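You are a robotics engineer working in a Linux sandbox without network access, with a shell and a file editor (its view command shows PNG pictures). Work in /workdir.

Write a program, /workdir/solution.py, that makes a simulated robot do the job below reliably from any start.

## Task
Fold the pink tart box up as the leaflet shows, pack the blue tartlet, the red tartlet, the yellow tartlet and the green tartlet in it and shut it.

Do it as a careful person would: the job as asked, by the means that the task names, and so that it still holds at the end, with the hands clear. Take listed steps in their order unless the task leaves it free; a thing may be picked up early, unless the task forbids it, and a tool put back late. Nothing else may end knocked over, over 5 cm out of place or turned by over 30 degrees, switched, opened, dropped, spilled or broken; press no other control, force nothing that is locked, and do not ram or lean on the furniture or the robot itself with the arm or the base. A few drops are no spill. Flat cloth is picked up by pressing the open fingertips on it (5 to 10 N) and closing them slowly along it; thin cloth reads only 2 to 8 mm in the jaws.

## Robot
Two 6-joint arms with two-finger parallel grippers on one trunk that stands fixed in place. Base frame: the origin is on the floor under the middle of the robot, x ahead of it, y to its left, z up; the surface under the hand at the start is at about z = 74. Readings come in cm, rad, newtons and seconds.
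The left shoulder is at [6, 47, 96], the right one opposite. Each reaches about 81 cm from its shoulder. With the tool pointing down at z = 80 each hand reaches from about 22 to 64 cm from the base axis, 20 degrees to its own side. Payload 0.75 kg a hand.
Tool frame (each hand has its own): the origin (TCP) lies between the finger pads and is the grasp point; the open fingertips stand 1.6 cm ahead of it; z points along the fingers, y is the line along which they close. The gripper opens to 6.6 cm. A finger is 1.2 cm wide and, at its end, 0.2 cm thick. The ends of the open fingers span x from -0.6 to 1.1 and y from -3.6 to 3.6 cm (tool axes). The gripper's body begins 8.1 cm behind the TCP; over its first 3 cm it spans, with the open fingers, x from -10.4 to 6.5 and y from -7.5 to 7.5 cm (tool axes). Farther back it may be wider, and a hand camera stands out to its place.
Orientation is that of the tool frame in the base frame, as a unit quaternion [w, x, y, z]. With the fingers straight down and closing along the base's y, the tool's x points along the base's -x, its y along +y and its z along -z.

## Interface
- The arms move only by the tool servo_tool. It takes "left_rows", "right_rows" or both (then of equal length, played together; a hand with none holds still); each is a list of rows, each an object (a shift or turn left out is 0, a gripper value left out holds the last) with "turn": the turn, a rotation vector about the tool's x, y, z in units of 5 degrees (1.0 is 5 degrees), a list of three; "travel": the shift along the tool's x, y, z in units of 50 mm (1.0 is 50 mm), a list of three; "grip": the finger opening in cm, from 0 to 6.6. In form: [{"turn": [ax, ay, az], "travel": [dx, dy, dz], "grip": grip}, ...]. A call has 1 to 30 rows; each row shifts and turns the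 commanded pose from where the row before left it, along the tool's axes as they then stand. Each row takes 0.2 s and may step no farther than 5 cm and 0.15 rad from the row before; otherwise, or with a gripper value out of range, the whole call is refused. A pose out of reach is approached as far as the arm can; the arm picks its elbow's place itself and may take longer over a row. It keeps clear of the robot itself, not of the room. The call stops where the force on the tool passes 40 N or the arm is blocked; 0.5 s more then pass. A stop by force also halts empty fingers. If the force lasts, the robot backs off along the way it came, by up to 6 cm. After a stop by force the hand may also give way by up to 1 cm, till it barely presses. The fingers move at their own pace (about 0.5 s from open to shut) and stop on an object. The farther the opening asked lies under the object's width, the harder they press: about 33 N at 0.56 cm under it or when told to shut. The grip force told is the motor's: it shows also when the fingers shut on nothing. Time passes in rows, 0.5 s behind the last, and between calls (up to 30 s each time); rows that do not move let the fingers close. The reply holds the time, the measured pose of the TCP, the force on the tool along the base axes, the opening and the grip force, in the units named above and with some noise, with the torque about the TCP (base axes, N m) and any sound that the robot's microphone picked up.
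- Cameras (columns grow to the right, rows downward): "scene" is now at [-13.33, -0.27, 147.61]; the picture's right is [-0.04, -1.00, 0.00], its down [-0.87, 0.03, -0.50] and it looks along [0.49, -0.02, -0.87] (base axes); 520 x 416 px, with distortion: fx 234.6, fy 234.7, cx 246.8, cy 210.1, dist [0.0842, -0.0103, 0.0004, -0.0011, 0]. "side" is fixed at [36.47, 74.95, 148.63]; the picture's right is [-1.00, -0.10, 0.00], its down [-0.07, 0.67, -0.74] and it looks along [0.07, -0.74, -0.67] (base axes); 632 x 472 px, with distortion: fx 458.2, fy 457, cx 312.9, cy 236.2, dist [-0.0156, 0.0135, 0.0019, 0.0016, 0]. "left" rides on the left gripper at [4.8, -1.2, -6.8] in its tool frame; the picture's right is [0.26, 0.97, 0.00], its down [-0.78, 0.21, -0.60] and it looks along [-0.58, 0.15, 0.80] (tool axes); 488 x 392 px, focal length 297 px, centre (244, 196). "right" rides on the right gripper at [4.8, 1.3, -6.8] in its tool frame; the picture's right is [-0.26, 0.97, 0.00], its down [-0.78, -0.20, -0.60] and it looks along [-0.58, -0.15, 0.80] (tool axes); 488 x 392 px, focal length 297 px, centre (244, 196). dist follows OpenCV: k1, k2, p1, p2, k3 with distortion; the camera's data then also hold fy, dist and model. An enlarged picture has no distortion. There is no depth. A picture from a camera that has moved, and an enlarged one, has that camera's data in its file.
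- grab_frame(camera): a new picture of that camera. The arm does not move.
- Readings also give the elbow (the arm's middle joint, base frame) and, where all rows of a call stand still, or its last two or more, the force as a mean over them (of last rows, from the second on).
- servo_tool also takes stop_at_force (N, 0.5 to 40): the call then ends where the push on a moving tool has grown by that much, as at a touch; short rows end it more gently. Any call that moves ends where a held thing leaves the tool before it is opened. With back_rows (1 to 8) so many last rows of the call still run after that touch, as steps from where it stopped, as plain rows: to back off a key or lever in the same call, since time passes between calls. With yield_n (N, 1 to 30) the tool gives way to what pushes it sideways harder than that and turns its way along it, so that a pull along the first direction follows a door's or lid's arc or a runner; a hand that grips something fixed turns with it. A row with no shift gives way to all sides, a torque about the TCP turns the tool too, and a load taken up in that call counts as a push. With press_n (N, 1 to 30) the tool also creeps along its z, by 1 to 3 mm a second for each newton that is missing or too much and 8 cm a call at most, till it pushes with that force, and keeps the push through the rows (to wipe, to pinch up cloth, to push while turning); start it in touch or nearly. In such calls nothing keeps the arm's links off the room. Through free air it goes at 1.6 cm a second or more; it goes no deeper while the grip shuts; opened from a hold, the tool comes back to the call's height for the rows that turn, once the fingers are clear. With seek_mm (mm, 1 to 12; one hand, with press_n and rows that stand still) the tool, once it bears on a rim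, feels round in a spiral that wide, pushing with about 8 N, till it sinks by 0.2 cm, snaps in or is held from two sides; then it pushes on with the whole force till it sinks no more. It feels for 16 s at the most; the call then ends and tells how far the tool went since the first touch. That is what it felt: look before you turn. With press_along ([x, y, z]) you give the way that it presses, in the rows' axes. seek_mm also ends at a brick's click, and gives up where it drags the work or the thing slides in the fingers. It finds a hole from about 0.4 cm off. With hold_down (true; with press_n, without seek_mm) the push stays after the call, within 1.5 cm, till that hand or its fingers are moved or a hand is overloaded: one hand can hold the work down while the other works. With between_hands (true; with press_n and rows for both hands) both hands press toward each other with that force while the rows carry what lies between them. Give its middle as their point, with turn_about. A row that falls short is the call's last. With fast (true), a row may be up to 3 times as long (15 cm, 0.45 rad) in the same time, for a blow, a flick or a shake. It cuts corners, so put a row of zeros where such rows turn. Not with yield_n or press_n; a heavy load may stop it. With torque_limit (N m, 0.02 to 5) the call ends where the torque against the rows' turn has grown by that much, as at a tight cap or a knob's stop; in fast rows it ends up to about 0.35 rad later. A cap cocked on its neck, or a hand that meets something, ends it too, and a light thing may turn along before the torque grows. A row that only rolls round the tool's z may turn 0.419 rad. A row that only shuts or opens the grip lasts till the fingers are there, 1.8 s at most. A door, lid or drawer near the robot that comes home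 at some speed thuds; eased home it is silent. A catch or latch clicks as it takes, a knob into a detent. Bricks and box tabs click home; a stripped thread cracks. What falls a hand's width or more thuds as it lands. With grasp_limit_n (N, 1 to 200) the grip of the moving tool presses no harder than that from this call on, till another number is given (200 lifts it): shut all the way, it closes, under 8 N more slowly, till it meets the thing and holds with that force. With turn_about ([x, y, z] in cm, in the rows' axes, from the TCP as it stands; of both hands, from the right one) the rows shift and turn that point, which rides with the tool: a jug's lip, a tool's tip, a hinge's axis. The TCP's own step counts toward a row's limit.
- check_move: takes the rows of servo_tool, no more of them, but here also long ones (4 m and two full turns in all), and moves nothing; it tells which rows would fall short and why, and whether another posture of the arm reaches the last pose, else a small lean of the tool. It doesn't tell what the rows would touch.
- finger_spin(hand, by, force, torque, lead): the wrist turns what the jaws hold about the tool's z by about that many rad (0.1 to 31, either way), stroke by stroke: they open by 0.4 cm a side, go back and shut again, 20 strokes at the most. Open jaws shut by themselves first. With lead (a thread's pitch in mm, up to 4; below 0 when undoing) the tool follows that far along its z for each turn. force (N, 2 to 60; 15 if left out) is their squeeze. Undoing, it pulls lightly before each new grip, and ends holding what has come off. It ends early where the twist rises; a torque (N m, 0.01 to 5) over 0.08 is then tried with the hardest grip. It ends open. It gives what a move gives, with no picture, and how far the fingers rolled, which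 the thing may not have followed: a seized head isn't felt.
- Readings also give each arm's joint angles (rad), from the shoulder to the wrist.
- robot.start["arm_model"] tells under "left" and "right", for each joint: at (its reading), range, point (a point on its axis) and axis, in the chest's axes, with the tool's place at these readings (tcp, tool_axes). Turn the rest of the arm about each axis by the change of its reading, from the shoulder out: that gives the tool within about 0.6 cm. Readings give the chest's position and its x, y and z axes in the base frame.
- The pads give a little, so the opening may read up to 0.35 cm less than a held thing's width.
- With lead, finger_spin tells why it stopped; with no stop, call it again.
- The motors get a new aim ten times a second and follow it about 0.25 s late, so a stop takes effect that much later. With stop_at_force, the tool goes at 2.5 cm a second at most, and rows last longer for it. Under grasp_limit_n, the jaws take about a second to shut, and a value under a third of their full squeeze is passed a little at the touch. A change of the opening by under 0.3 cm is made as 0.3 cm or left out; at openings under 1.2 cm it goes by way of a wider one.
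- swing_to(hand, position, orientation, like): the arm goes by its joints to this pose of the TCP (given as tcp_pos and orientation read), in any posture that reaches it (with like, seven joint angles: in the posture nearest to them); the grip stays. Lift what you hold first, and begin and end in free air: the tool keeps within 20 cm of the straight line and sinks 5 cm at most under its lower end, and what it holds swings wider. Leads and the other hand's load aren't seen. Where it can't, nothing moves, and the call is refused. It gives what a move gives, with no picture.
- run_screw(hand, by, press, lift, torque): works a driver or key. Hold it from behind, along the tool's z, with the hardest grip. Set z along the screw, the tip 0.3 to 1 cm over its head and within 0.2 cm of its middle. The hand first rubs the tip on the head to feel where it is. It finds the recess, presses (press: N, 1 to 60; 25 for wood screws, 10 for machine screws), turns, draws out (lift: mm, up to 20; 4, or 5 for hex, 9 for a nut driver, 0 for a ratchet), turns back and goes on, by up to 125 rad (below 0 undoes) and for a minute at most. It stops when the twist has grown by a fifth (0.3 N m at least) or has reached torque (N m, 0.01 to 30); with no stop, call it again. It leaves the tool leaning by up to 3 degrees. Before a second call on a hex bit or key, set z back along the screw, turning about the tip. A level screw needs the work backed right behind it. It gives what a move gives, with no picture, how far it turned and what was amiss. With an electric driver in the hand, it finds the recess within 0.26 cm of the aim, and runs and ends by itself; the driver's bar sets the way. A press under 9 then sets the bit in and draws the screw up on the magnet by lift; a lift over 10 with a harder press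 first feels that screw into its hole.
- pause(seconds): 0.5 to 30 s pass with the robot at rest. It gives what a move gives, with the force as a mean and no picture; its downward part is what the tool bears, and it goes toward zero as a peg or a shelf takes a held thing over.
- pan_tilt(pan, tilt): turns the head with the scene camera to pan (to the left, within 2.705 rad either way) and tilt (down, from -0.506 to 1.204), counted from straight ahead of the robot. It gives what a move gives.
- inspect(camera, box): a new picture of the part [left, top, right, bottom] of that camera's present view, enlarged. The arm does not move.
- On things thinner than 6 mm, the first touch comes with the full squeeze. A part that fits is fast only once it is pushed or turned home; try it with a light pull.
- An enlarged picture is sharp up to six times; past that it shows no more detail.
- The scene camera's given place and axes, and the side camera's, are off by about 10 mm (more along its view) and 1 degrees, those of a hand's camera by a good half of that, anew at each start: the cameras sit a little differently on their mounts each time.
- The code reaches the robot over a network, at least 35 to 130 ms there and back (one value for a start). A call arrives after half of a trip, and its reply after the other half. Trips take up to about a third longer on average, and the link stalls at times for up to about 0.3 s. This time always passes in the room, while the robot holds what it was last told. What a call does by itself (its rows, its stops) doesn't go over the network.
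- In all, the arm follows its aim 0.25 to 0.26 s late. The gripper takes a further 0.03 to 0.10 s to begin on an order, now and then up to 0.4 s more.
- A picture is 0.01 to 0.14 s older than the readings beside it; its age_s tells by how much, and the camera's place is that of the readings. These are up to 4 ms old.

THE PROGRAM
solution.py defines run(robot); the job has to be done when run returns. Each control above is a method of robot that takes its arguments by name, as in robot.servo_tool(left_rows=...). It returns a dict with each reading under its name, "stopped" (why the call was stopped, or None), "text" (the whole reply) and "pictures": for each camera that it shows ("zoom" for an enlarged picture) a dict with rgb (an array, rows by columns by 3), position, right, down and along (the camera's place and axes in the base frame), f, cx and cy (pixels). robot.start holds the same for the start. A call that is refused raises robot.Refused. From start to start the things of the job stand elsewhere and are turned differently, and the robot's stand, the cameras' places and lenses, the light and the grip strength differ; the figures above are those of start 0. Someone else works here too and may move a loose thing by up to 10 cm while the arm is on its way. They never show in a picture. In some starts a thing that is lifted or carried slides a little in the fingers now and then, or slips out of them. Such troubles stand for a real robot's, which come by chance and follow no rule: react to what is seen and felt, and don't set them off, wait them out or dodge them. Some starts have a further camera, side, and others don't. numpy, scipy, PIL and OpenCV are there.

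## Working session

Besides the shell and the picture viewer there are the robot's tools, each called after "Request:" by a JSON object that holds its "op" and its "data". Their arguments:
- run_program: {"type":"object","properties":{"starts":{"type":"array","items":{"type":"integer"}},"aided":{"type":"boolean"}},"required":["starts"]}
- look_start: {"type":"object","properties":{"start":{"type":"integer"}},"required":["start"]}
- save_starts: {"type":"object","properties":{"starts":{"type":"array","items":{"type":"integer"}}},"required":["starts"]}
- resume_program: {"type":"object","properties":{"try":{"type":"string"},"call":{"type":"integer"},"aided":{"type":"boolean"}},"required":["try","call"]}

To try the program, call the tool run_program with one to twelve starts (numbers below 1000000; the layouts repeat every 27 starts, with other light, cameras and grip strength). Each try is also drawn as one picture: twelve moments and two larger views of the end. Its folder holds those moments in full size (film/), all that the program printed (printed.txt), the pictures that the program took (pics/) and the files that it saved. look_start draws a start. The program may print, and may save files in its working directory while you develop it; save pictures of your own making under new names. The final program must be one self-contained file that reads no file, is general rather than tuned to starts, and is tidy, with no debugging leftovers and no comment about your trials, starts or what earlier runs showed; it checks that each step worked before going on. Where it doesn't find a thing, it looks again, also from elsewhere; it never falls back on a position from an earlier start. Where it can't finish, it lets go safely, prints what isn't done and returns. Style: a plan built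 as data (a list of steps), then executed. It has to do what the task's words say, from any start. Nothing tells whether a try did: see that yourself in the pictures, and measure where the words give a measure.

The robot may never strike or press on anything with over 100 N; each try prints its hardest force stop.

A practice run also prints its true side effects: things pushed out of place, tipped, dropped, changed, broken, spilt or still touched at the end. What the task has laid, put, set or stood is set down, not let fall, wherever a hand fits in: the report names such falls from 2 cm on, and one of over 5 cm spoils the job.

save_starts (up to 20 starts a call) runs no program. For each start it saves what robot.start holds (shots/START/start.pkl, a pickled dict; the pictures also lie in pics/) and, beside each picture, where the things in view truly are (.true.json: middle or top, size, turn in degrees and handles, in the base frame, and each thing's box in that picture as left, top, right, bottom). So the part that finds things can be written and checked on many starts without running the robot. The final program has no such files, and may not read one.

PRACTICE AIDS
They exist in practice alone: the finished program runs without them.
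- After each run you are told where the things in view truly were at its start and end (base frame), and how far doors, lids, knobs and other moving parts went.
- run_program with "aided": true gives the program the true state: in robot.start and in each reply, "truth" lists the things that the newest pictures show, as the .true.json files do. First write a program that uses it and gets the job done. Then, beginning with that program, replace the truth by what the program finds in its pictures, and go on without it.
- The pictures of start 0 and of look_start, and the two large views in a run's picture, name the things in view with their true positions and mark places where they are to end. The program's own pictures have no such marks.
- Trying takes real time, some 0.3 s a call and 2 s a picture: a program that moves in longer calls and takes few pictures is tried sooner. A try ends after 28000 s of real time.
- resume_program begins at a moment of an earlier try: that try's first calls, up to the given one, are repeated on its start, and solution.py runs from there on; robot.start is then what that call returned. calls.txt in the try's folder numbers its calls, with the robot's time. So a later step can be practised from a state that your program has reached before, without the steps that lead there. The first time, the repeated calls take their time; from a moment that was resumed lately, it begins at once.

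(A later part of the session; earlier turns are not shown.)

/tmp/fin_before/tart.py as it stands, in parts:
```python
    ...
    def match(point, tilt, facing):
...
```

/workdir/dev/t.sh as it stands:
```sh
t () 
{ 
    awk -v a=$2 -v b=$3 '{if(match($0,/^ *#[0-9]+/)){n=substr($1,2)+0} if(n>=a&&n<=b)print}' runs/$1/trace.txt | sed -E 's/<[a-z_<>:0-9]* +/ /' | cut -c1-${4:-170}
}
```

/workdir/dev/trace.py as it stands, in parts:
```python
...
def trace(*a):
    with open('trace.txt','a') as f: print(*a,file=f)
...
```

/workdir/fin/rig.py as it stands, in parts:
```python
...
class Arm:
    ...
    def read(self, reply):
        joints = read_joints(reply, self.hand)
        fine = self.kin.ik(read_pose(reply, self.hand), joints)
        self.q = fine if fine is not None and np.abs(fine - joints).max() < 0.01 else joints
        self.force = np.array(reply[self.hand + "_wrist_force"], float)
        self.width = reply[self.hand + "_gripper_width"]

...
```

```bash
cd /workdir; . dev/t.sh; t 070_start411 280 440 170 | grep -v -E "settle|travel|rise|hover|choose"
```

```text
#284 pry:1144 R 0.1,-16.7,-0.1 e0.1,-0.4,-0.2 g6.60 P6 F10 |  
#285 pry:1146 R 0.1,-16.7,-0.1 e0.1,-0.4,-0.2 g6.60 P10 F14 |  
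#286 pry:1149 R 0.1,-16.7,0.1 e0.1,-0.4,-0.2 g6.50 P10 F15 | iw=2 wt=2 
#287 pry:1149 R 0.1,-16.7,0.5 e0.1,-0.4,-0.2 g6.45 P10 F16 | iw=6 wt=6 
#288 pry:1149 R 0.1,-16.3,1.5 e0.1,-0.4,-0.3 g6.25 P10 F19 | iw=15 wt=19 
#289 pry:1150 |  
#290 pry:1152 R 0.2,-16.9,1.7 e0.2,-0.2,-0.1 g6.58 P1 F10 | iw=-2 wt=5 
#291 pry:1153 R 0.1,-17.3,0.4 e0.1,-0.2,0.1 g6.58 P0 F9 |  
#292 raise_front:1268 R 0.4,-15.9,0.6 e0.4,-0.1,0.4 g6.17 P0 F7 |  
#293 raise_front:1269 R 0.4,-14.0,4.6 e0.4,-0.3,0.3 g1.57 P0 F8 |  
#294 raise_front:1270 R -0.1,-14.3,4.4 e-0.1,0.1,0.1 g0.00 P1 F10 |  
#295 raise_front:1271 R 0.1,-7.9,9.7 e0.1,0.4,0.3 g0.00 P2 F9 |  
#296 raise_front:1272 |  
#297 raise_front:1274 R 0.1,-13.0,8.4 e0.1,-0.6,0.2 g3.00 P0 F10 |  
#298 raise_front:1275 R 0.4,-13.6,13.0 e0.4,-0.1,0.4 g3.00 P0 F4 |  
#300 look 39.4,-3.7,1.8 v226/13 err -0.00,-0.19,-0.2 frw=-0 iw=6 WRONG wt=0(5) iw=6(-2) 6.6s
#302 look 39.4,-3.7,1.8 v226/12 err -0.01,-0.19,-0.2 frw=-1 iw=7 WRONG wt=0(5) 6.0s
#303 look 39.4,-3.7,1.8 v223/14 err -0.03,-0.20,-0.2 frw=0 iw=4 WRONG wt=0(5) 5.4s
#304 look 39.4,-3.7,1.8 v227/12 err -0.02,-0.19,-0.2 frw=-1 iw=8 WRONG wt=0(5) 5.4s
#305 look 39.4,-3.7,1.8 v229/10 err -0.02,-0.20,-0.2  WRONG wt=0(5) 0.3s
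   again frw=-0 iw=7 fs=87 ns=87 ffe=95 fbe=92 nfe=95 nbe=93
#309 pry:1144 R 0.1,-16.7,-0.1 e0.1,-0.4,-0.2 g6.60 P6 F11 |  
#310 pry:1146 R 0.1,-16.7,-0.1 e0.1,-0.4,-0.2 g6.60 P10 F18 |  
#311 pry:1149 R 0.1,-16.6,0.1 e0.1,-0.3,-0.3 g6.55 P10 F16 | iw=1 wt=8 
#312 pry:1149 R 0.1,-16.6,0.5 e0.1,-0.3,-0.2 g6.50 P10 F20 | iw=5 wt=12 
#313 pry:1149 R 0.1,-16.1,1.6 e0.1,-0.2,-0.3 g6.35 P10 F24 | iw=14 wt=25 
#314 pry:1150 | box=39.4,-3.4,2 
#315 pry:1152 R 0.3,-16.7,1.9 e0.3,-0.0,0.0 g6.60 P1 F12 | iw=-1 wt=9 
#316 pry:1153 R 0.5,-17.1,0.5 e0.5,-0.0,0.3 g6.60 P0 F9 |  
#317 raise_front:1268 R 0.4,-16.9,0.1 e0.4,-1.0,-0.2 g6.10 P0 F17 | iw=-2 wt=7 
#318 raise_front:1269 R 0.6,-14.2,4.5 e0.6,-0.5,0.2 g1.65 P0 F9 | iw=14 wt=58 frw=6 box=39.5,-3.2,2 
#319 raise_front:1270 R 0.4,-14.0,4.8 e0.4,0.4,0.5 g0.20 P1 F11 | iw=15 wt=62 frw=10 
#320 raise_front:1271 R 0.2,-8.2,9.4 e0.2,0.0,0.0 g0.20 P2 F11 | iw=-3 wt=18 frw=82 box=39.4,-3.3,2 
#321 raise_front:1272 | wt=17 frw=84 
#322 raise_front:1274 R 0.5,-12.6,8.6 e0.5,-0.1,0.4 g2.98 P0 F8 | iw=1 wt=24 frw=46 
#323 raise_front:1275 R 0.4,-13.6,13.1 e0.4,-0.2,0.6 g2.98 P0 F6 |  
#325 look 39.4,-3.6,1.8 v227/6 err -0.02,-0.25,-0.2 frw=49 iw=25 WRONG iw=25(1) wt=0(24) 4.5s
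11 #266 t675  up the front wall x2 frw=49(46) 39.4,-3.6,2 
#327 look 39.4,-3.6,1.8 v228/7 err -0.03,-0.28,-0.2  WRONG iw=25(1) wt=0(24) 0.3s
#330 roll_over:1299 R 3.6,-19.0,3.7 e0.1,-0.0,0.0 g5.17 P0 F7 | box=39.4,-3.4,2 
#332 roll_over:1300 R 3.6,-6.7,3.8 e0.1,0.1,0.3 g4.55 P2 F13 | ffe=93 wt=86 iw=27 frw=84 fs=91 ns=91 nfe=93 
#335 roll_over:1303 R 3.9,-7.9,2.6 e0.4,-0.4,0.0 g2.08 P1 F9 | ffe=90 wt=98 iw=62 frw=89 nfe=90 box=39.8,-3.9,1 
#336 roll_over:1304 R 3.9,-8.0,2.6 e0.4,-0.2,0.3 g1.80 P5 F13 | wt=92 iw=70 ns=89 box=39.9,-3.9,1 
#337 look 39.8,-4.1,1.4 v208/9 err -0.08,-0.22,0.4  WRONG ffe=95(90) wt=58(92) iw=120(70) nfe=96(90) 0.4s
#339 press_top:1316 L -5.7,-7.3,7.0 e-0.2,0.3,-0.2 g0.00 P0 F12 |  
#341 plant:1001 L -5.5,-6.9,4.5 e0.1,0.8,-1.7 g0.00 P8 F9 | wt=89 iw=75 
#342 press_top:1319 R 3.6,-7.5,2.6 e0.5,-0.2,0.3 g1.80 P0 F8 |  
#343 lock_front:1348 L -5.2,-7.1,7.7 e0.3,-0.3,-0.3 g0.00 P0 F4 |  
#344 press_top:1316 L -5.4,-7.7,6.8 e0.2,0.3,-0.4 g0.00 P0 F12 |  
#347 plant:1001 L -5.6,-8.0,6.1 e-0.0,0.0,-0.1 g0.00 P8 F15 |  
#348 press_top:1319 R 3.6,-7.5,2.6 e0.5,-0.2,0.3 g1.80 P0 F7 |  
#349 bear:1009 L -5.6,-7.9,6.1 e-0.0,0.0,-0.1 g0.00 P11 F19 |  
#350 press_top:1327 R 3.6,-7.4,2.6 e0.5,-0.2,0.3 g1.80 P0 F8 |  
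#351 press_top:1328 | iw=74 
#352 bear:1009 L -5.6,-7.9,6.1 e-0.0,0.1,-0.2 g0.00 P15 F26 | wt=90 
#353 press_top:1327 R 3.6,-7.4,2.6 e0.5,-0.2,0.3 g1.82 P0 F9 |  
#354 press_top:1328 | iw=73 box=39.9,-3.8,1 
#355 bear:1009 L -5.6,-7.8,6.1 e-0.1,0.2,-0.2 g0.00 P18 F26 |  
#356 bear:1009 L -5.7,-7.7,6.0 e-0.1,0.3,-0.2 g0.00 P20 F28 | wt=91 iw=72 
#357 bear:1009 L -5.7,-7.7,6.0 e-0.1,0.3,-0.2 g0.00 P21 F28 |  
#358 bear:1009 L -5.7,-7.7,6.0 e-0.1,0.3,-0.2 g0.00 P22 F34 |  
#359 press_top:1327 R 3.6,-7.4,2.6 e0.5,-0.1,0.3 g1.85 P0 F7 | iw=71 
#360 press_top:1328 | wt=92 iw=70 
#361 press_top:1327 R 3.6,-7.3,2.6 e0.4,-0.1,0.3 g1.88 P0 F6 |  
#362 press_top:1328 | wt=93 iw=68 ns=90 
#363 press_top:1327 R 3.6,-7.3,2.6 e0.4,-0.1,0.3 g1.90 P0 F7 | wt=94 
#364 press_top:1328 | iw=67 
#365 bear:1009 L -5.7,-7.6,6.0 e-0.1,0.4,-0.3 g0.00 P24 F30 | wt=95 
#366 bear:1009 L -5.7,-7.6,6.0 e-0.1,0.4,-0.3 g0.00 P25 F31 | iw=66 box=39.9,-3.7,1 
#367 bear:1009 L -5.7,-7.6,6.0 e-0.1,0.4,-0.2 g0.00 P26 F33 | wt=96 
#368 press_top:1327 R 3.5,-7.3,2.6 e0.4,-0.0,0.3 g1.95 P0 F6 | iw=65 
#369 press_top:1328 | iw=64 
#370 press_top:1327 R 3.5,-7.3,2.6 e0.4,-0.0,0.3 g1.95 P0 F6 |  
#371 press_top:1328 | wt=97 
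#372 press_top:1327 R 3.5,-7.3,2.6 e0.4,-0.0,0.3 g1.95 P0 F6 |  
#373 press_top:1328 | box=39.9,-3.7,0 
#374 lock_front:1350 R 3.4,-7.4,2.4 e0.3,-0.2,0.1 g6.60 P0 F2 | iw=43 
#375 lock_front:1351 L -5.8,-8.2,8.0 e-0.2,-0.2,0.2 g0.00 P0 F4 | frw=87 iw=52 wt=85 box=39.8,-3.8,0 
#376 lock_front:1352 L -8.9,-5.3,11.6 e-0.3,-0.3,0.3 g0.00 P0 F11 | iw=53 
#377 lock_front:1353 R 3.8,-7.8,9.4 e0.4,-0.3,0.0 g6.60 P0 F4 | iw=44 ffe=89 wt=57 frw=51 ns=88 nfe=88 nbe=91 box=39.9,-4.4,0 
#382 look 39.8,-4.6,0.2 v261/12 err -0.08,-0.25,0.2 frw=53 iw=42 wt=58 WRONG nfe=99(88) ffe=96(89) 6.4s
#383 look 39.8,-4.7,0.3 v262/11 err -0.08,-0.26,0.3 frw=53 iw=42 wt=59 WRONG nfe=101(88) ffe=97(89) 8.4s
#384 look 39.8,-4.7,0.3 v261/13 err -0.08,-0.27,0.3  WRONG nfe=101(88) ffe=97(89) 0.3s
#385 look 39.8,-4.7,0.2 v264/12 err -0.10,-0.27,0.2  WRONG iw=39(44) nfe=102(88) ffe=97(89) 0.3s
#389 look 39.8,-4.7,0.3 v218/9 err -0.08,-0.27,0.3  WRONG ffe=97(89) nfe=101(88) iw=38(44) wt=62(57) 0.2s
#390 plant:1001 L 0.2,1.6,0.3 e0.2,-0.0,-0.1 g0.00 P14 F20 |  
#391 look 39.8,-4.6,0.3 v216/11 err -0.07,-0.25,0.3  WRONG ffe=97(89) nfe=101(88) iw=37(44) wt=63(57) 0.3s
   again frw=53 wt=63 iw=37 fs=92 ns=89 ffe=97 fbe=92 nfe=101 nbe=93
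#394 roll_over:1299 R 3.7,-9.2,6.1 e0.2,-0.2,0.0 g6.60 P0 F7 | frw=52 
#395 roll_over:1300 R 3.8,-6.8,3.6 e0.3,-0.2,0.0 g4.08 P2 F8 | ffe=90 wt=62 iw=62 frw=81 ns=90 nfe=90 box=39.9,-4.3,1 
#398 roll_over:1303 R 3.8,-8.0,2.5 e0.3,-0.4,-0.1 g2.05 P1 F9 | iw=75 wt=87 frw=89 nfe=90 box=40.1,-5.0,-1 
#399 roll_over:1304 R 3.9,-7.9,2.5 e0.4,-0.1,0.2 g1.60 P5 F17 | iw=87 frw=90 wt=79 ns=89 box=40.2,-4.9,0 
#400 look 40.1,-5.1,-0.3 v206/15 err -0.06,-0.20,-0.3  WRONG ffe=97(90) iw=121(88) wt=58(79) nfe=101(90) 0.3s
#402 press_top:1316 L -5.7,-7.7,7.2 e-0.1,-0.1,0.0 g0.00 P0 F15 | iw=92 wt=76 
#403 plant:1001 L -5.6,-7.6,6.1 e-0.1,0.0,-0.1 g0.00 P8 F17 | iw=93 
#404 press_top:1319 R 3.7,-7.5,2.4 e0.4,-0.2,0.1 g1.55 P0 F10 | iw=91 frw=89 wt=78 ns=88 
#405 bear:1009 L -5.6,-7.7,6.1 e-0.1,-0.0,-0.1 g0.00 P9 F15 |  
#406 bear:1009 L -5.6,-7.6,6.1 e-0.1,0.1,-0.1 g0.00 P11 F23 |  
#407 press_top:1327 R 3.7,-7.5,2.4 e0.4,-0.2,0.1 g1.55 P0 F9 |  
#408 press_top:1328 | box=40.2,-4.8,0 
#409 bear:1009 L -5.6,-7.6,6.1 e-0.1,0.1,-0.1 g0.00 P13 F25 |  
#410 press_top:1327 R 3.7,-7.5,2.4 e0.4,-0.2,0.1 g1.55 P0 F9 |  
#411 press_top:1328 | iw=90 
#412 bear:1009 L -5.6,-7.6,6.1 e-0.1,0.1,-0.1 g0.00 P17 F24 | box=40.2,-4.8,-1 
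#413 bear:1009 L -5.6,-7.5,6.1 e-0.0,0.2,-0.1 g0.00 P21 F30 | iw=92 frw=90 wt=77 
#414 press_top:1327 R 3.7,-7.5,2.4 e0.4,-0.1,0.1 g1.55 P0 F8 | nfe=91 
#415 press_top:1328 | wt=76 
#416 bear:1009 L -5.6,-7.4,6.1 e-0.1,0.3,-0.1 g0.00 P22 F31 | wt=77 
#417 bear:1009 L -5.6,-7.5,6.1 e-0.1,0.2,-0.1 g0.00 P23 F38 | iw=90 frw=89 wt=79 nfe=90 
#418 press_top:1327 R 3.7,-7.4,2.4 e0.4,-0.1,0.1 g1.57 P0 F9 |  
#419 press_top:1328 | iw=89 ns=89 box=40.2,-4.7,-1 
#420 press_top:1327 R 3.7,-7.4,2.4 e0.4,-0.1,0.1 g1.60 P0 F10 |  
#421 press_top:1328 | iw=88 wt=80 
#422 press_top:1327 R 3.7,-7.4,2.4 e0.4,-0.1,0.1 g1.60 P0 F9 |  
#423 press_top:1328 | iw=87 wt=81 box=40.3,-4.7,-1 
#424 press_top:1327 R 3.7,-7.4,2.4 e0.4,-0.0,0.1 g1.62 P0 F8 |  
#425 press_top:1328 | iw=86 
#426 press_top:1327 R 3.7,-7.3,2.4 e0.4,-0.0,0.1 g1.65 P0 F8 |  
#427 press_top:1328 | wt=82 
#428 lock_front:1350 R 3.7,-7.4,2.2 e0.4,-0.1,-0.1 g6.60 P0 F3 | iw=84 wt=83 box=40.3,-4.6,-1 
#429 lock_front:1351 L -5.4,-7.8,7.4 e0.1,-0.1,-0.3 g0.00 P0 F5 | frw=87 iw=69 wt=70 nfe=89 box=40.3,-4.9,-1 
#430 lock_front:1352 L -8.5,-4.6,11.5 e0.0,0.0,0.3 g0.00 P0 F13 |  
#431 lock_front:1353 R 4.2,-7.7,9.3 e0.5,-0.2,0.2 g6.60 P0 F4 | iw=54 wt=57 frw=52 ns=88 nfe=88 fs=89 box=40.3,-5.0,-1 
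#436 look 40.3,-5.3,-0.8 v244/8 err -0.04,-0.28,0.2 frw=54 iw=53 wt=59 WRONG nfe=101(88) ffe=97(90) 6.8s
#437 look 40.3,-5.3,-0.7 v245/11 err -0.04,-0.29,0.3 frw=54 iw=53 wt=59 WRONG nfe=101(88) ffe=97(90) 6.4s
#438 look 40.3,-5.3,-0.7 v246/9 err -0.04,-0.29,0.3  WRONG nfe=100(88) ffe=96(90) 0.4s
#439 look 40.3,-5.3,-0.7 v247/7 err -0.04,-0.29,0.3  WRONG wt=61(57) iw=50(54) nfe=102(88) ffe=96(90) 0.3s
```

```bash
cd /workdir; ls -d runs/06[1568]_* runs/070_* | wc -l; grep -hE "^[0-9]+ #.* x[2-9] " runs/06[1568]_*/log.txt runs/070_*/log.txt | sed -E 's/^[0-9]+ #[0-9]+ t[0-9]+ //; s/(x[0-9]) .*/\1/' | sort | uniq -c; grep -h FAILED runs/06[1568]_*/log.txt runs/070_*/log.txt | sed -E 's/[0-9]+/N/g; s/\(the readings.*@/@/' | cut -c1-150 | sort | uniq -c | sort -rn; python3 dev/prystat.py 2>&1 | tail -3; cat dev/prystat.py
```

```text
60
      2  and lock its tabs x2
      1  and lock its tabs x3
      3  the green tartlet x2
      2  up the front wall x2
      1  up the front wall x3
      2 ck the red tartlet x2
      3 d up the near side x2
     11 ease the near wing x2
      2 ease the near wing x3
      2 ease the near wing x4
      5 ets out of the way x2
      1 k the blue tartlet x2
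      9 k wall and the lid x2
      2 k wall and the lid x3
      1 l and shut the lid x2
      1 nd crease the flap x2
      1 rease the far wing x3
      3 shut the lid x2
      1 shut the lid x4
      1 the near front ear x2
      1 the yellow tartlet x2
      1 y the blank square x2
     10    FAILED a move was cut short: stopped in row N (left hand): the force on the tool passed its limit at N N @ pry:N<crease:N<action:N<c
      9    FAILED a move was cut short: stopped in row N (right hand): the force on the tool passed its limit at N N @ raise_back:N<action:N<carry_
      7    FAILED the near wing's edge could not be lifted @ pry:N<crease:N<action:N<c
      7    FAILED the lid slipped from the fingers @ shut_lid:N<action:N<carry_ou
      4    FAILED the left arm does not reach [N. N. N.] @ leg:N<raise_back:N<action:N
      4    FAILED the blue tartlet is no longer where it was @ sight_tartlet:N<w_sight:N<ta
      4    FAILED a move was cut short: stopped in row N (left hand): the force on the tool passed its limit at N N @ raise_back:N<action:N<carry_
      3    FAILED the left hand has no room @ choose:N<w_choose:N<crease:N
      3    FAILED the green tartlet is no longer where it was @ sight_tartlet:N<w_sight:N<ta
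      2    FAILED the lid did not follow the hand @ raise_back:N<action:N<carry_
      1    FAILED the yellow tartlet is no longer where it was @ sight_tartlet:N<w_sight:N<ta
      1    FAILED the yellow tartlet has slipped from the fingers @ carry_tartlet:N<set_aside:N<
      1    FAILED the right hand has no room @ choose:N<w_choose:N<tuck:N
      1    FAILED the right arm does not reach [N. N. N.] @ leg:N<slide:N<hold:N<carry
      1    FAILED the red tartlet is no longer where it was @ sight_tartlet:N<w_sight:N<ta
      1    FAILED the red tartlet has slipped from the fingers @ carry_tartlet:N<pack:N<actio
      1    FAILED the green tartlet has slipped from the fingers @ carry_tartlet:N<pack:N<actio
      1    FAILED a panel's edge could not be lifted @ pry:N<crease:N<action:N<c
      1    FAILED a move was cut short: stopped in row N (right hand): the force on the tool passed its limit at N N @ tuck:N<action:N<carry_out:N
      1    FAILED a move was cut short: stopped in row N (left hand): the arm was blocked (arm near the other arm); the commanded pose is now the measured one
import re,glob,sys,collections
rows=[]
for d in sorted(sum((glob.glob(f'runs/{r}_*') for r in sys.argv[1:]),[])):
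    L=open(d+'/trace.txt').read().split('\n'); ang={}; how=''; cur=[]
    for l in L:
        if 'choose' in l: how=l.split('choose')[1].split(') [')[0].replace('array','').replace(' ','')[:40]
        if '|' in l:
            for k,v in re.findall(r'(\w+)=(-?\d+)(?= |$)',l.split('|')[1]): ang[k]=int(v)
        m=re.match(r'#(\d+) pry:(\d+)\S* +([LR]) (\S+) e(\S+) g(\S+) P(\d+) F(\d+)',l)
        if m and int(m[7])>=10:
            x,y,z=map(float,m[4].split(','))
            k='iw' if y<-12 else ('fw' if x>0 else 'nw') if 18<y<28 else 'flap' if y>28 else 'fs' if x>0 else 'ns'
            cur.append((m[1],k,m[5],float(m[6]),ang.get(k,0)+(ang.get('wt',0) if k=='iw' else 0),m[8]))
        elif cur and 'pry' in l:
            rows.append((cur[0][1],d[5:],cur[0][0],how,cur)); cur=[]
by=collections.defaultdict(list)
for r in rows: by[r[0]].append(r)
for k,rs in by.items():
    ok=[r for r in rs if r[4][-1][4]>20 and len(r[4])>=4]
    print(k,len(ok),'/',len(rs),'ok widths',min(r[4][-1][3] for r in ok),max(r[4][-1][3] for r in ok),'angles',min(r[4][-1][4] for r in ok),max(r[4][-1][4] for r in ok),collections.Counter(r[3] for r in ok).most_common(3))
    for r in rs:
        if r not in ok or (k=='fw' and '-v' in sys.argv): print('   ' if r in ok else ' X ',r[1],r[2],r[3][:14],r[4][0][2],' '.join('%.2f/%d'%(c[3],c[4]) for c in r[4]),r[4][-1][2])
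import numpy as np
np.set_printoptions(precision=2,suppress=True,linewidth=200)
for k,rs in by.items():
  for name,sel in (('ok',lambda r:r[4][-1][4]>20),('bad',lambda r:r[4][-1][4]<=20)):
    e=np.array([[[*map(float,c[2].split(',')),c[3],float(c[5])] for c in r[4][:4]] for r in rs if len(r[4])>=4 and sel(r)])
    if len(e): print(k,name,len(e),' | '.join(str(v) for v in e.mean(0)),'sd',e[:,3,:2].std(0))
```

```bash
cd /workdir; cat > /tmp/nw.py <<'E'
import re,glob
for d in sorted(glob.glob('runs/06[1568]_*')+glob.glob('runs/070_*')):
    L=open(d+'/trace.txt').read().split('\n')
    try:
        a=next(i for i,l in enumerate(L) if re.match(r'1\d #.*far wing',l)); b=next(i for i,l in enumerate(L) if re.match(r'1\d #.*near wing',l))
    except StopIteration: continue
    out=[];cur=[];nw=0;err='';box=''
    for l in L[a:b]:
        m=re.search(r'\| .*nw=(-?\d+)',l)
        if m: nw=int(m[1])
        m=re.search(r' look (\S+) v\S+ err (\S+)',l)
        if m: box,err=m[1],m[2]
        if 'choose (' in l and 'array' in l: out.append('\n     C'+l.split('choose')[1].replace('array','').replace(' ','').split(')[')[0][:30]+' '+box+' err '+err)
        m=re.match(r'#(\d+) pry:(\d+)\S* +([LR]) (\S+) e(\S+) g(\S+) P(\d+) F(\d+)',l)
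        if m: cur.append((m,nw))
        elif 'FAILED' in l: out.append(' FAIL:'+l.split('FAILED')[1][:22])
        if len(cur)==7 or cur and not m and ' pry:' not in l:
            c=cur[1:5]; out.append('\n        '+cur[0][0][3]+' '+cur[0][0][4]+' e'+cur[0][0][5]+' F'+cur[0][0][8]+' '+' '.join('g%s/P%s/F%s/%d'%(m[6],m[7],m[8],n) for m,n in c)); cur=[]
    s=''.join(out)
    if s.count('\n')>2: print(d[5:],s)
E
python3 /tmp/nw.py | cut -c1-150
```

```text
061_start298 
     C(32,(0,30,90),([-7.7,23.5,0.14 40.0,-2.1,364.8 err 0.00,-0.58,-0.2
        L -9.5,23.2,0.2 e-0.4,0.1,-0.1 F29 g5.98/P10/F16/4 g4.63/P10/F8/0 g3.43/P10/F13/0 g6.40/P1/F7/0
        L -9.6,23.1,0.2 e-0.5,0.0,-0.1 F27 g5.67/P10/F20/4 g5.66/P10/F19/12 g5.01/P10/F23/34 g6.34/P1/F7/15
     C(32,(0,25,90),([-7.7,23.5,0.14 39.4,-2.2,360.0 err -0.03,-0.48,0.0
061_start299 
     C(32,(0,30,90),([-7.7,23.5,0.14 40.1,-2.1,363.7 err 0.09,0.63,0.7
        L -9.7,23.3,0.3 e-0.6,0.2,-0.0 F12 g6.01/P10/F18/4 g5.96/P10/F16/13 g5.68/P10/F17/39 g6.16/P1/F7/18
     C(32,(0,25,90),([-7.7,25.,0.14] 40.1,-2.2,363.4 err 0.15,0.54,0.4
        L -9.7,24.8,0.3 e-0.5,0.2,0.0 F17 g5.82/P10/F17/16 g5.75/P10/F16/25 g5.40/P10/F17/51 g6.10/P1/F8/26
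061_start307 
     C(32,(0,25,90),([-7.7,23.5,0.14 39.3,-1.7,366.9 err 0.21,-0.14,-0.1
        L -9.5,23.1,0.3 e-0.3,-0.0,0.0 F24 g6.14/P10/F15/4 g4.24/P10/F10/1 g3.38/P10/F9/1 g6.34/P1/F8/1
        L -9.7,23.2,0.3 e-0.6,0.1,0.0 F30 g6.06/P10/F19/4 g5.95/P10/F23/13 g5.63/P10/F26/39 g6.36/P1/F7/18
061_start317 
     C(32,(0,30,90),([-7.7,23.5,0.14 39.3,-1.8,363.3 err 0.14,0.10,0.3 FAIL: a move was cut short:
        L -9.6,23.3,0.3 e0.0,0.0,0.0 F13 
     C(32,(0,30,90),([-7.7,23.5,0.14 39.3,-1.5,363.0 err 0.17,0.08,0.0
        L -10.0,23.1,0.2 e-0.8,0.0,-0.1 F22 g5.80/P10/F19/4 g5.77/P10/F17/12 g3.48/P10/F7/3 g6.38/P1/F7/3
        L -9.7,23.1,0.3 e-0.5,0.0,-0.1 F28 g6.12/P10/F18/6 g5.97/P10/F16/15 g5.65/P10/F24/41 g6.38/P1/F8/20
061_start320 
     C(32,(0,30,90),([-7.7,23.5,0.14 40.0,-2.0,5.6 err -0.39,0.33,0.6 FAIL: a move was cut short:
        L -10.0,23.2,0.4 e0.0,0.0,0.0 F6 
     C(32,(0,30,90),([-7.7,23.5,0.14 40.2,-1.9,3.6 err -0.36,0.34,0.6 FAIL: a move was cut short:
        L -9.8,23.1,0.4 e0.0,0.0,0.0 F9 
     C(32,(0,30,90),([-7.7,23.5,0.14 40.1,-1.7,3.9 err -0.38,0.33,0.9
        L -9.8,23.1,0.4 e-0.7,-0.0,0.0 F30 g5.95/P10/F15/3 g5.92/P10/F19/11 g5.65/P10/F23/38 g6.38/P1/F10/18
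065_start327 
     C(32,(0,30,90),([-7.7,23.5,0.14 40.0,-1.7,1.8 err 0.71,0.13,0.8
        L -9.6,23.0,0.5 e-0.4,-0.1,0.1 F35 g6.40/P4/F32/-3 g3.30/P4/F8/0 g3.26/P4/F6/0 g3.26/P4/F7/0
        L -9.5,22.9,0.5 e-0.4,-0.2,0.2 F33 g6.50/P4/F31/-2 g4.93/P4/F10/0 g3.36/P4/F5/0 g3.33/P4/F6/0
        L -9.8,23.1,0.2 e-0.6,-0.1,-0.1 F30 g6.46/P5/F30/0 g6.43/P5/F25/6 g6.37/P5/F24/16 g5.92/P5/F21/43
065_start339 
     C(32,(0,25,90),([-7.7,23.5,0.14 39.8,-2.0,359.8 err 0.84,-0.45,-0.2
        L -9.7,23.0,0.5 e-0.5,-0.1,0.2 F26 g6.29/P7/F31/-2 g4.49/P7/F7/0 g3.42/P7/F7/0 g3.39/P7/F7/0
        L -9.5,22.9,0.6 e-0.3,-0.2,0.3 F23 g6.44/P8/F23/-1 g4.87/P8/F9/0 g3.25/P8/F5/0 g3.22/P8/F8/0
        L -9.6,22.8,0.5 e-0.4,-0.3,0.2 F28 g6.47/P6/F27/-2 g3.86/P6/F7/0 g3.31/P6/F7/0 g3.28/P6/F6/0 FAIL: the near wing's edge 
     C(32,(0,25,90),([-7.7,23.5,0.14 39.6,-2.0,360.6 err 0.39,-0.61,-1.4
        L -9.4,23.0,0.3 e-0.3,-0.1,-0.0 F24 g6.32/P8/F24/1 g6.29/P8/F18/6 g6.23/P8/F17/15 g5.92/P8/F20/42
065_start344 
     C(32,(0,30,90),([-7.7,23.5,0.14 38.6,-1.9,361.8 err 0.52,0.23,0.8
        L -9.9,23.0,0.3 e-0.8,-0.1,-0.1 F18 g6.23/P10/F24/0 g5.95/P10/F16/4 g5.93/P10/F16/12 g3.33/P10/F7/0
        L -9.8,23.1,0.3 e-0.7,-0.0,-0.1 F17 g6.44/P10/F26/1 g5.83/P10/F16/4 g5.79/P10/F17/13 g5.22/P10/F20/36
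065_start346 
     C(32,(0,25,90),([-7.7,23.5,0.14 40.0,-1.9,0.1 err 0.06,-0.11,0.1
        L -9.2,22.3,0.7 e-0.0,-0.8,0.4 F25 g6.30/P7/F28/0 g4.74/P7/F6/0 g3.39/P7/F7/0 g3.36/P7/F8/0
        L -9.0,22.3,0.8 e0.1,-0.8,0.5 F29 g6.51/P6/F26/0 g5.31/P6/F9/0 g3.57/P6/F8/0 g3.27/P6/F7/0
        L -9.7,22.8,0.5 e-0.6,-0.3,0.2 F34 g6.54/P4/F34/0 FAIL: a move was cut short:
        L -9.7,22.8,0.5 e0.0,0.0,0.0 F2 
     C(32,(0,30,90),([-7.7,23.5,0.14 39.9,-2.0,0.5 err -0.04,-0.23,-0.5
        L -9.7,22.9,0.5 e-0.5,-0.2,0.1 F33 g6.27/P4/F31/0 g5.97/P4/F22/4 g5.94/P4/F21/13 g5.64/P4/F18/39
065_start350 
     C(32,(0,25,90),([-7.7,23.5,0.14 40.2,-2.1,0.6 err 0.28,0.50,0.6
        L -9.3,22.8,0.4 e-0.1,-0.3,0.1 F29 g6.57/P5/F29/0 g5.48/P5/F8/0 g3.51/P5/F6/0 g3.51/P5/F7/0
        L -9.2,22.8,0.4 e-0.1,-0.3,0.1 F21 g6.43/P9/F23/0 g5.50/P9/F11/0 g3.42/P9/F5/0 g3.36/P9/F8/0
        L -9.4,23.0,0.2 e-0.3,-0.0,-0.1 F24 g6.49/P8/F28/1 g6.38/P8/F23/4 g6.32/P8/F20/13 g6.01/P8/F24/41
066_start357 
     C(32,(0,30,90),([-7.7,23.5,0.14 40.3,-1.8,3.7 err -0.03,-0.16,-0.3
        L -9.8,23.2,0.3 e-0.6,0.0,-0.1 F30 g6.55/P5/F23/1 g5.97/P5/F12/4 g4.49/P5/F6/0 g3.34/P5/F7/0
        L -9.8,23.2,0.3 e-0.7,0.1,-0.1 F27 g6.55/P7/F34/0 g5.79/P7/F15/4 g5.54/P7/F12/1 g3.30/P7/F7/1
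        L -10.0,23.2,0.2 e-0.9,0.1,-0.1 F24 g6.58/P8/F31/1 g5.73/P8/F15/3 g4.05/P8/F9/1 g3.39/P8/F8/1 FAIL: the near wing's edge 
     C(32,(0,25,90),([-7.7,23.5,0.14 40.0,-1.6,2.8 err -0.05,-0.20,-0.2
        L -9.9,23.3,0.2 e-0.7,0.2,-0.1 F18 g6.53/P10/F24/1 g5.97/P10/F16/4 g5.92/P10/F17/12 g3.29/P10/F9/0
        L -9.8,23.3,0.2 e-0.6,0.2,-0.1 F16 g6.48/P10/F22/0 g5.89/P10/F11/3 g4.51/P10/F10/1 g3.23/P10/F10/1
        L -9.9,23.3,0.2 e-0.7,0.2,-0.1 F18 g6.48/P10/F24/1 g5.97/P10/F14/4 g4.46/P10/F10/2 g3.23/P10/F9/2 FAIL: the near wing's edge 
     C(32,(0,25,90),([-7.7,23.5,0.14 39.9,-1.4,2.5 err -0.08,-0.17,0.5
        L -9.9,23.3,0.3 e-0.7,0.2,-0.0 F27 g6.60/P7/F28/1 g5.98/P7/F13/4 g4.41/P7/F8/0 g3.34/P7/F7/0
        L -9.9,23.2,0.2 e-0.8,0.1,-0.1 F19 g6.53/P10/F22/1 g5.96/P10/F15/3 g5.89/P10/F17/11 g3.31/P10/F7/0
        L -9.9,23.3,0.2 e-0.7,0.2,-0.1 F20 g6.55/P10/F24/0 g6.00/P10/F15/3 g4.92/P10/F11/1 g3.30/P10/F10/1 FAIL: the near wing's edge 
     C(32,(0,25,90),([-7.7,23.5,0.14 39.7,-1.0,1.9 err -0.04,-0.22,-0.1
        L -10.0,23.3,0.2 e-0.9,0.2,-0.1 F28 g6.51/P6/F30/1 g5.78/P6/F20/4 g5.73/P6/F17/12 g3.34/P6/F7/0
        L -9.7,23.3,0.2 e-0.6,0.2,-0.1 F23 g6.57/P8/F29/1 g6.10/P8/F15/4 g6.08/P8/F18/12 g3.34/P8/F7/0
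        L -9.8,23.3,0.2 e-0.7,0.2,-0.1 F24 g6.43/P8/F28/0 g6.00/P8/F13/4 g5.96/P8/F17/12 g3.46/P8/F7/0 FAIL: the near wing's edge 
066_start360 
     C(32,(0,30,90),([-7.7,23.5,0.14 39.3,-1.7,4.6 err 0.09,-0.55,-0.4
        L -9.9,23.1,0.2 e-0.7,-0.0,-0.2 F23 g6.36/P9/F25/0 g5.02/P9/F17/4 g4.98/P9/F11/11 g3.34/P9/F7/0
        L -9.9,23.1,0.2 e-0.8,0.0,-0.2 F20 g6.34/P10/F29/0 g5.59/P10/F18/2 g4.30/P10/F11/2 g3.46/P10/F8/2
        L -9.9,23.3,0.2 e-0.8,0.2,-0.2 F20 g6.40/P10/F21/2 g5.75/P10/F14/5 g5.56/P10/F15/13 g3.44/P10/F7/3 FAIL: the near wing's edge 
     C(32,(0,30,90),([-7.7,25.,0.14] 40.5,-2.6,0.0 err -0.01,-0.54,0.0
        L -9.7,24.5,0.2 e-0.6,-0.2,-0.1 F10 g6.40/P10/F27/3 g5.88/P10/F11/7 g5.82/P10/F15/15 g5.44/P10/F18/40
066_start367 
     C(32,(0,30,90),([-7.7,23.5,0.14 38.7,-0.8,364.8 err -0.02,0.06,-0.2 FAIL: a move was cut short:
        L -9.8,22.8,0.5 e0.0,0.0,0.0 F12 
     C(32,(0,30,90),([-7.7,23.5,0.14 39.9,-1.8,362.2 err -0.31,0.10,-0.8
        L -9.7,23.0,0.5 e-0.6,-0.1,0.1 F34 g6.60/P4/F40/1 FAIL: a move was cut short:
        L -9.7,23.0,0.5 e0.0,0.0,0.0 F2 
     C(32,(0,25,90),([-7.7,23.5,0.14 39.8,-2.1,360.0 err -0.29,0.03,0.0 FAIL: a move was cut short:
        L -9.8,23.1,0.4 e0.0,0.0,0.0 F4 
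     C(32,(0,25,90),([-7.7,23.5,0.14 39.4,-1.8,358.6 err -0.49,0.06,-0.4 FAIL: a move was cut short:
        L -9.7,23.1,0.4 e0.0,0.0,0.0 F4 
066_start374 
     C(32,(0,25,90),([-7.7,23.5,0.14 39.3,-1.5,3.6 err -0.32,0.25,0.6
        L -9.7,23.1,0.3 e-0.6,0.0,0.0 F24 g6.59/P8/F34/0 g5.62/P8/F20/4 g5.59/P8/F18/12 g5.25/P8/F19/36
     C(32,(0,30,90),([-7.7,23.5,0.14 39.5,-2.2,0.9 err -0.42,0.24,0.9
066_start375 
     C(32,(0,25,90),([-7.7,23.5,0.14 39.4,-1.7,361.2 err 0.01,-0.13,-0.8
        L -9.7,23.3,0.1 e-0.6,0.2,-0.2 F15 g6.38/P10/F22/1 g6.02/P10/F15/4 g5.98/P10/F16/12 g3.58/P10/F8/0
        L -9.6,23.4,0.1 e-0.5,0.3,-0.2 F16 g6.40/P10/F18/0 g5.92/P10/F14/4 g5.88/P10/F16/12 g4.85/P10/F22/33
068_start380 
     C(32,(0,30,90),([-7.7,23.5,0.14 39.6,-2.0,362.5 err 0.08,0.65,0.5
        L -9.8,23.2,0.3 e-0.7,0.1,-0.0 F32 g6.28/P4/F29/0 FAIL: a move was cut short:
        L -10.0,23.2,0.3 e0.0,0.0,0.0 F9 
     C(32,(0,30,90),([-7.7,23.5,0.14 39.5,-1.7,361.2 err 0.13,0.76,0.2
        L -9.9,23.1,0.3 e-0.8,-0.0,-0.0 F35 g6.60/P4/F32/0 FAIL: a move was cut short:
        L -9.9,23.1,0.3 e0.0,0.0,0.0 F5 
     C(32,(0,25,90),([-7.7,23.5,0.14 39.6,-1.8,359.5 err 0.04,0.74,0.5
        L -9.9,23.0,0.3 e-0.8,-0.1,-0.0 F31 g6.60/P5/F28/0 g5.43/P5/F23/4 g5.41/P5/F21/12 g5.17/P5/F18/36
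068_start385 
     C(32,(0,30,90),([-7.7,23.5,0.14 39.7,2.1,174.3 err -0.08,-0.03,0.3
        R -9.9,22.8,0.4 e-0.8,-0.3,0.0 F34 g6.43/P4/F27/0 g5.54/P4/F17/4 g5.50/P4/F12/12 g3.34/P4/F6/5
        R -9.7,22.8,0.4 e-0.6,-0.3,0.0 F28 g6.50/P6/F31/5 g5.83/P6/F16/8 g5.78/P6/F18/17 g4.75/P6/F14/38
068_start401 
     C(32,(0,30,90),([-7.7,23.5,0.14 40.4,-1.9,3.5 err -0.35,0.25,0.5
        L -10.0,23.2,0.3 e-0.8,0.1,-0.1 F25 g6.44/P7/F26/1 g5.71/P7/F18/4 g5.65/P7/F17/12 g3.60/P7/F7/4
        L -9.9,23.2,0.3 e-0.7,0.0,-0.1 F29 g6.38/P6/F30/4 g5.80/P6/F14/7 g5.77/P6/F17/16 g4.87/P6/F20/38
068_start404 
     C(32,(0,30,90),([-7.7,23.5,0.14 40.4,-1.9,5.5 err -0.23,0.18,0.5
        L -9.7,23.0,0.2 e-0.6,-0.1,-0.1 F26 g6.36/P7/F25/0 g6.02/P7/F13/4 g5.74/P7/F13/12 g3.50/P7/F7/3
        L -9.9,22.9,0.2 e-0.8,-0.2,-0.1 F21 g6.50/P9/F27/3 g5.88/P9/F10/6 g5.66/P9/F13/15 g4.65/P9/F17/36
070_start408 
     C(32,(0,30,90),([-7.7,23.5,0.14 39.7,-1.5,5.4 err 0.02,-0.17,0.4
        L -9.5,23.1,0.3 e-0.4,-0.0,-0.1 F17 g6.14/P10/F23/0 g6.11/P10/F15/5 g6.11/P10/F17/11 g3.50/P10/F6/0
        L -9.4,23.3,0.3 e-0.3,0.2,-0.0 F7 g6.40/P10/F11/0 g5.97/P10/F12/5 g5.87/P10/F11/11 g3.46/P10/F7/0
        L -9.7,23.2,0.3 e-0.6,0.1,-0.0 F16 g6.24/P10/F19/1 g5.97/P10/F20/5 g5.94/P10/F18/12 g3.60/P10/F7/3 FAIL: the near wing's edge 
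     C(32,(0,30,90),([-7.7,23.5,0.14 39.5,-1.6,3.3 err 0.10,-0.12,0.3
        L -9.7,23.2,0.3 e-0.6,0.1,-0.1 F15 g6.24/P10/F20/3 g6.07/P10/F16/7 g5.84/P10/F14/16 g5.48/P10/F21/42
070_start411 
     C(32,(0,30,90),([-7.7,23.5,0.14 40.3,-2.1,3.0 err -0.05,-0.27,0.0
        L -10.0,23.2,0.2 e-0.9,0.1,-0.1 F28 g6.35/P6/F30/0 g5.65/P6/F10/4 g5.38/P6/F13/11 g3.27/P6/F7/0
        L -9.7,23.0,0.2 e-0.6,-0.1,-0.1 F26 g6.47/P7/F34/0 g6.00/P7/F21/4 g5.58/P7/F19/12 g4.90/P7/F22/34
070_start425 
     C(32,(0,30,90),([-7.7,23.5,0.14 38.7,-2.1,364.2 err 0.17,0.15,0.2
        L -9.8,23.2,0.3 e-0.6,0.1,-0.1 F24 g6.37/P8/F28/1 g5.98/P8/F17/4 g5.94/P8/F17/12 g3.49/P8/F8/0
        L -9.8,23.1,0.3 e-0.6,0.0,-0.1 F21 g6.51/P10/F28/0 g5.98/P10/F20/4 g5.94/P10/F22/12 g3.35/P10/F8/7
        L -9.7,23.1,0.3 e-0.6,-0.0,-0.1 F21 g6.59/P10/F33/6 g6.03/P10/F20/9 g5.96/P10/F20/18 g5.29/P10/F21/43
```

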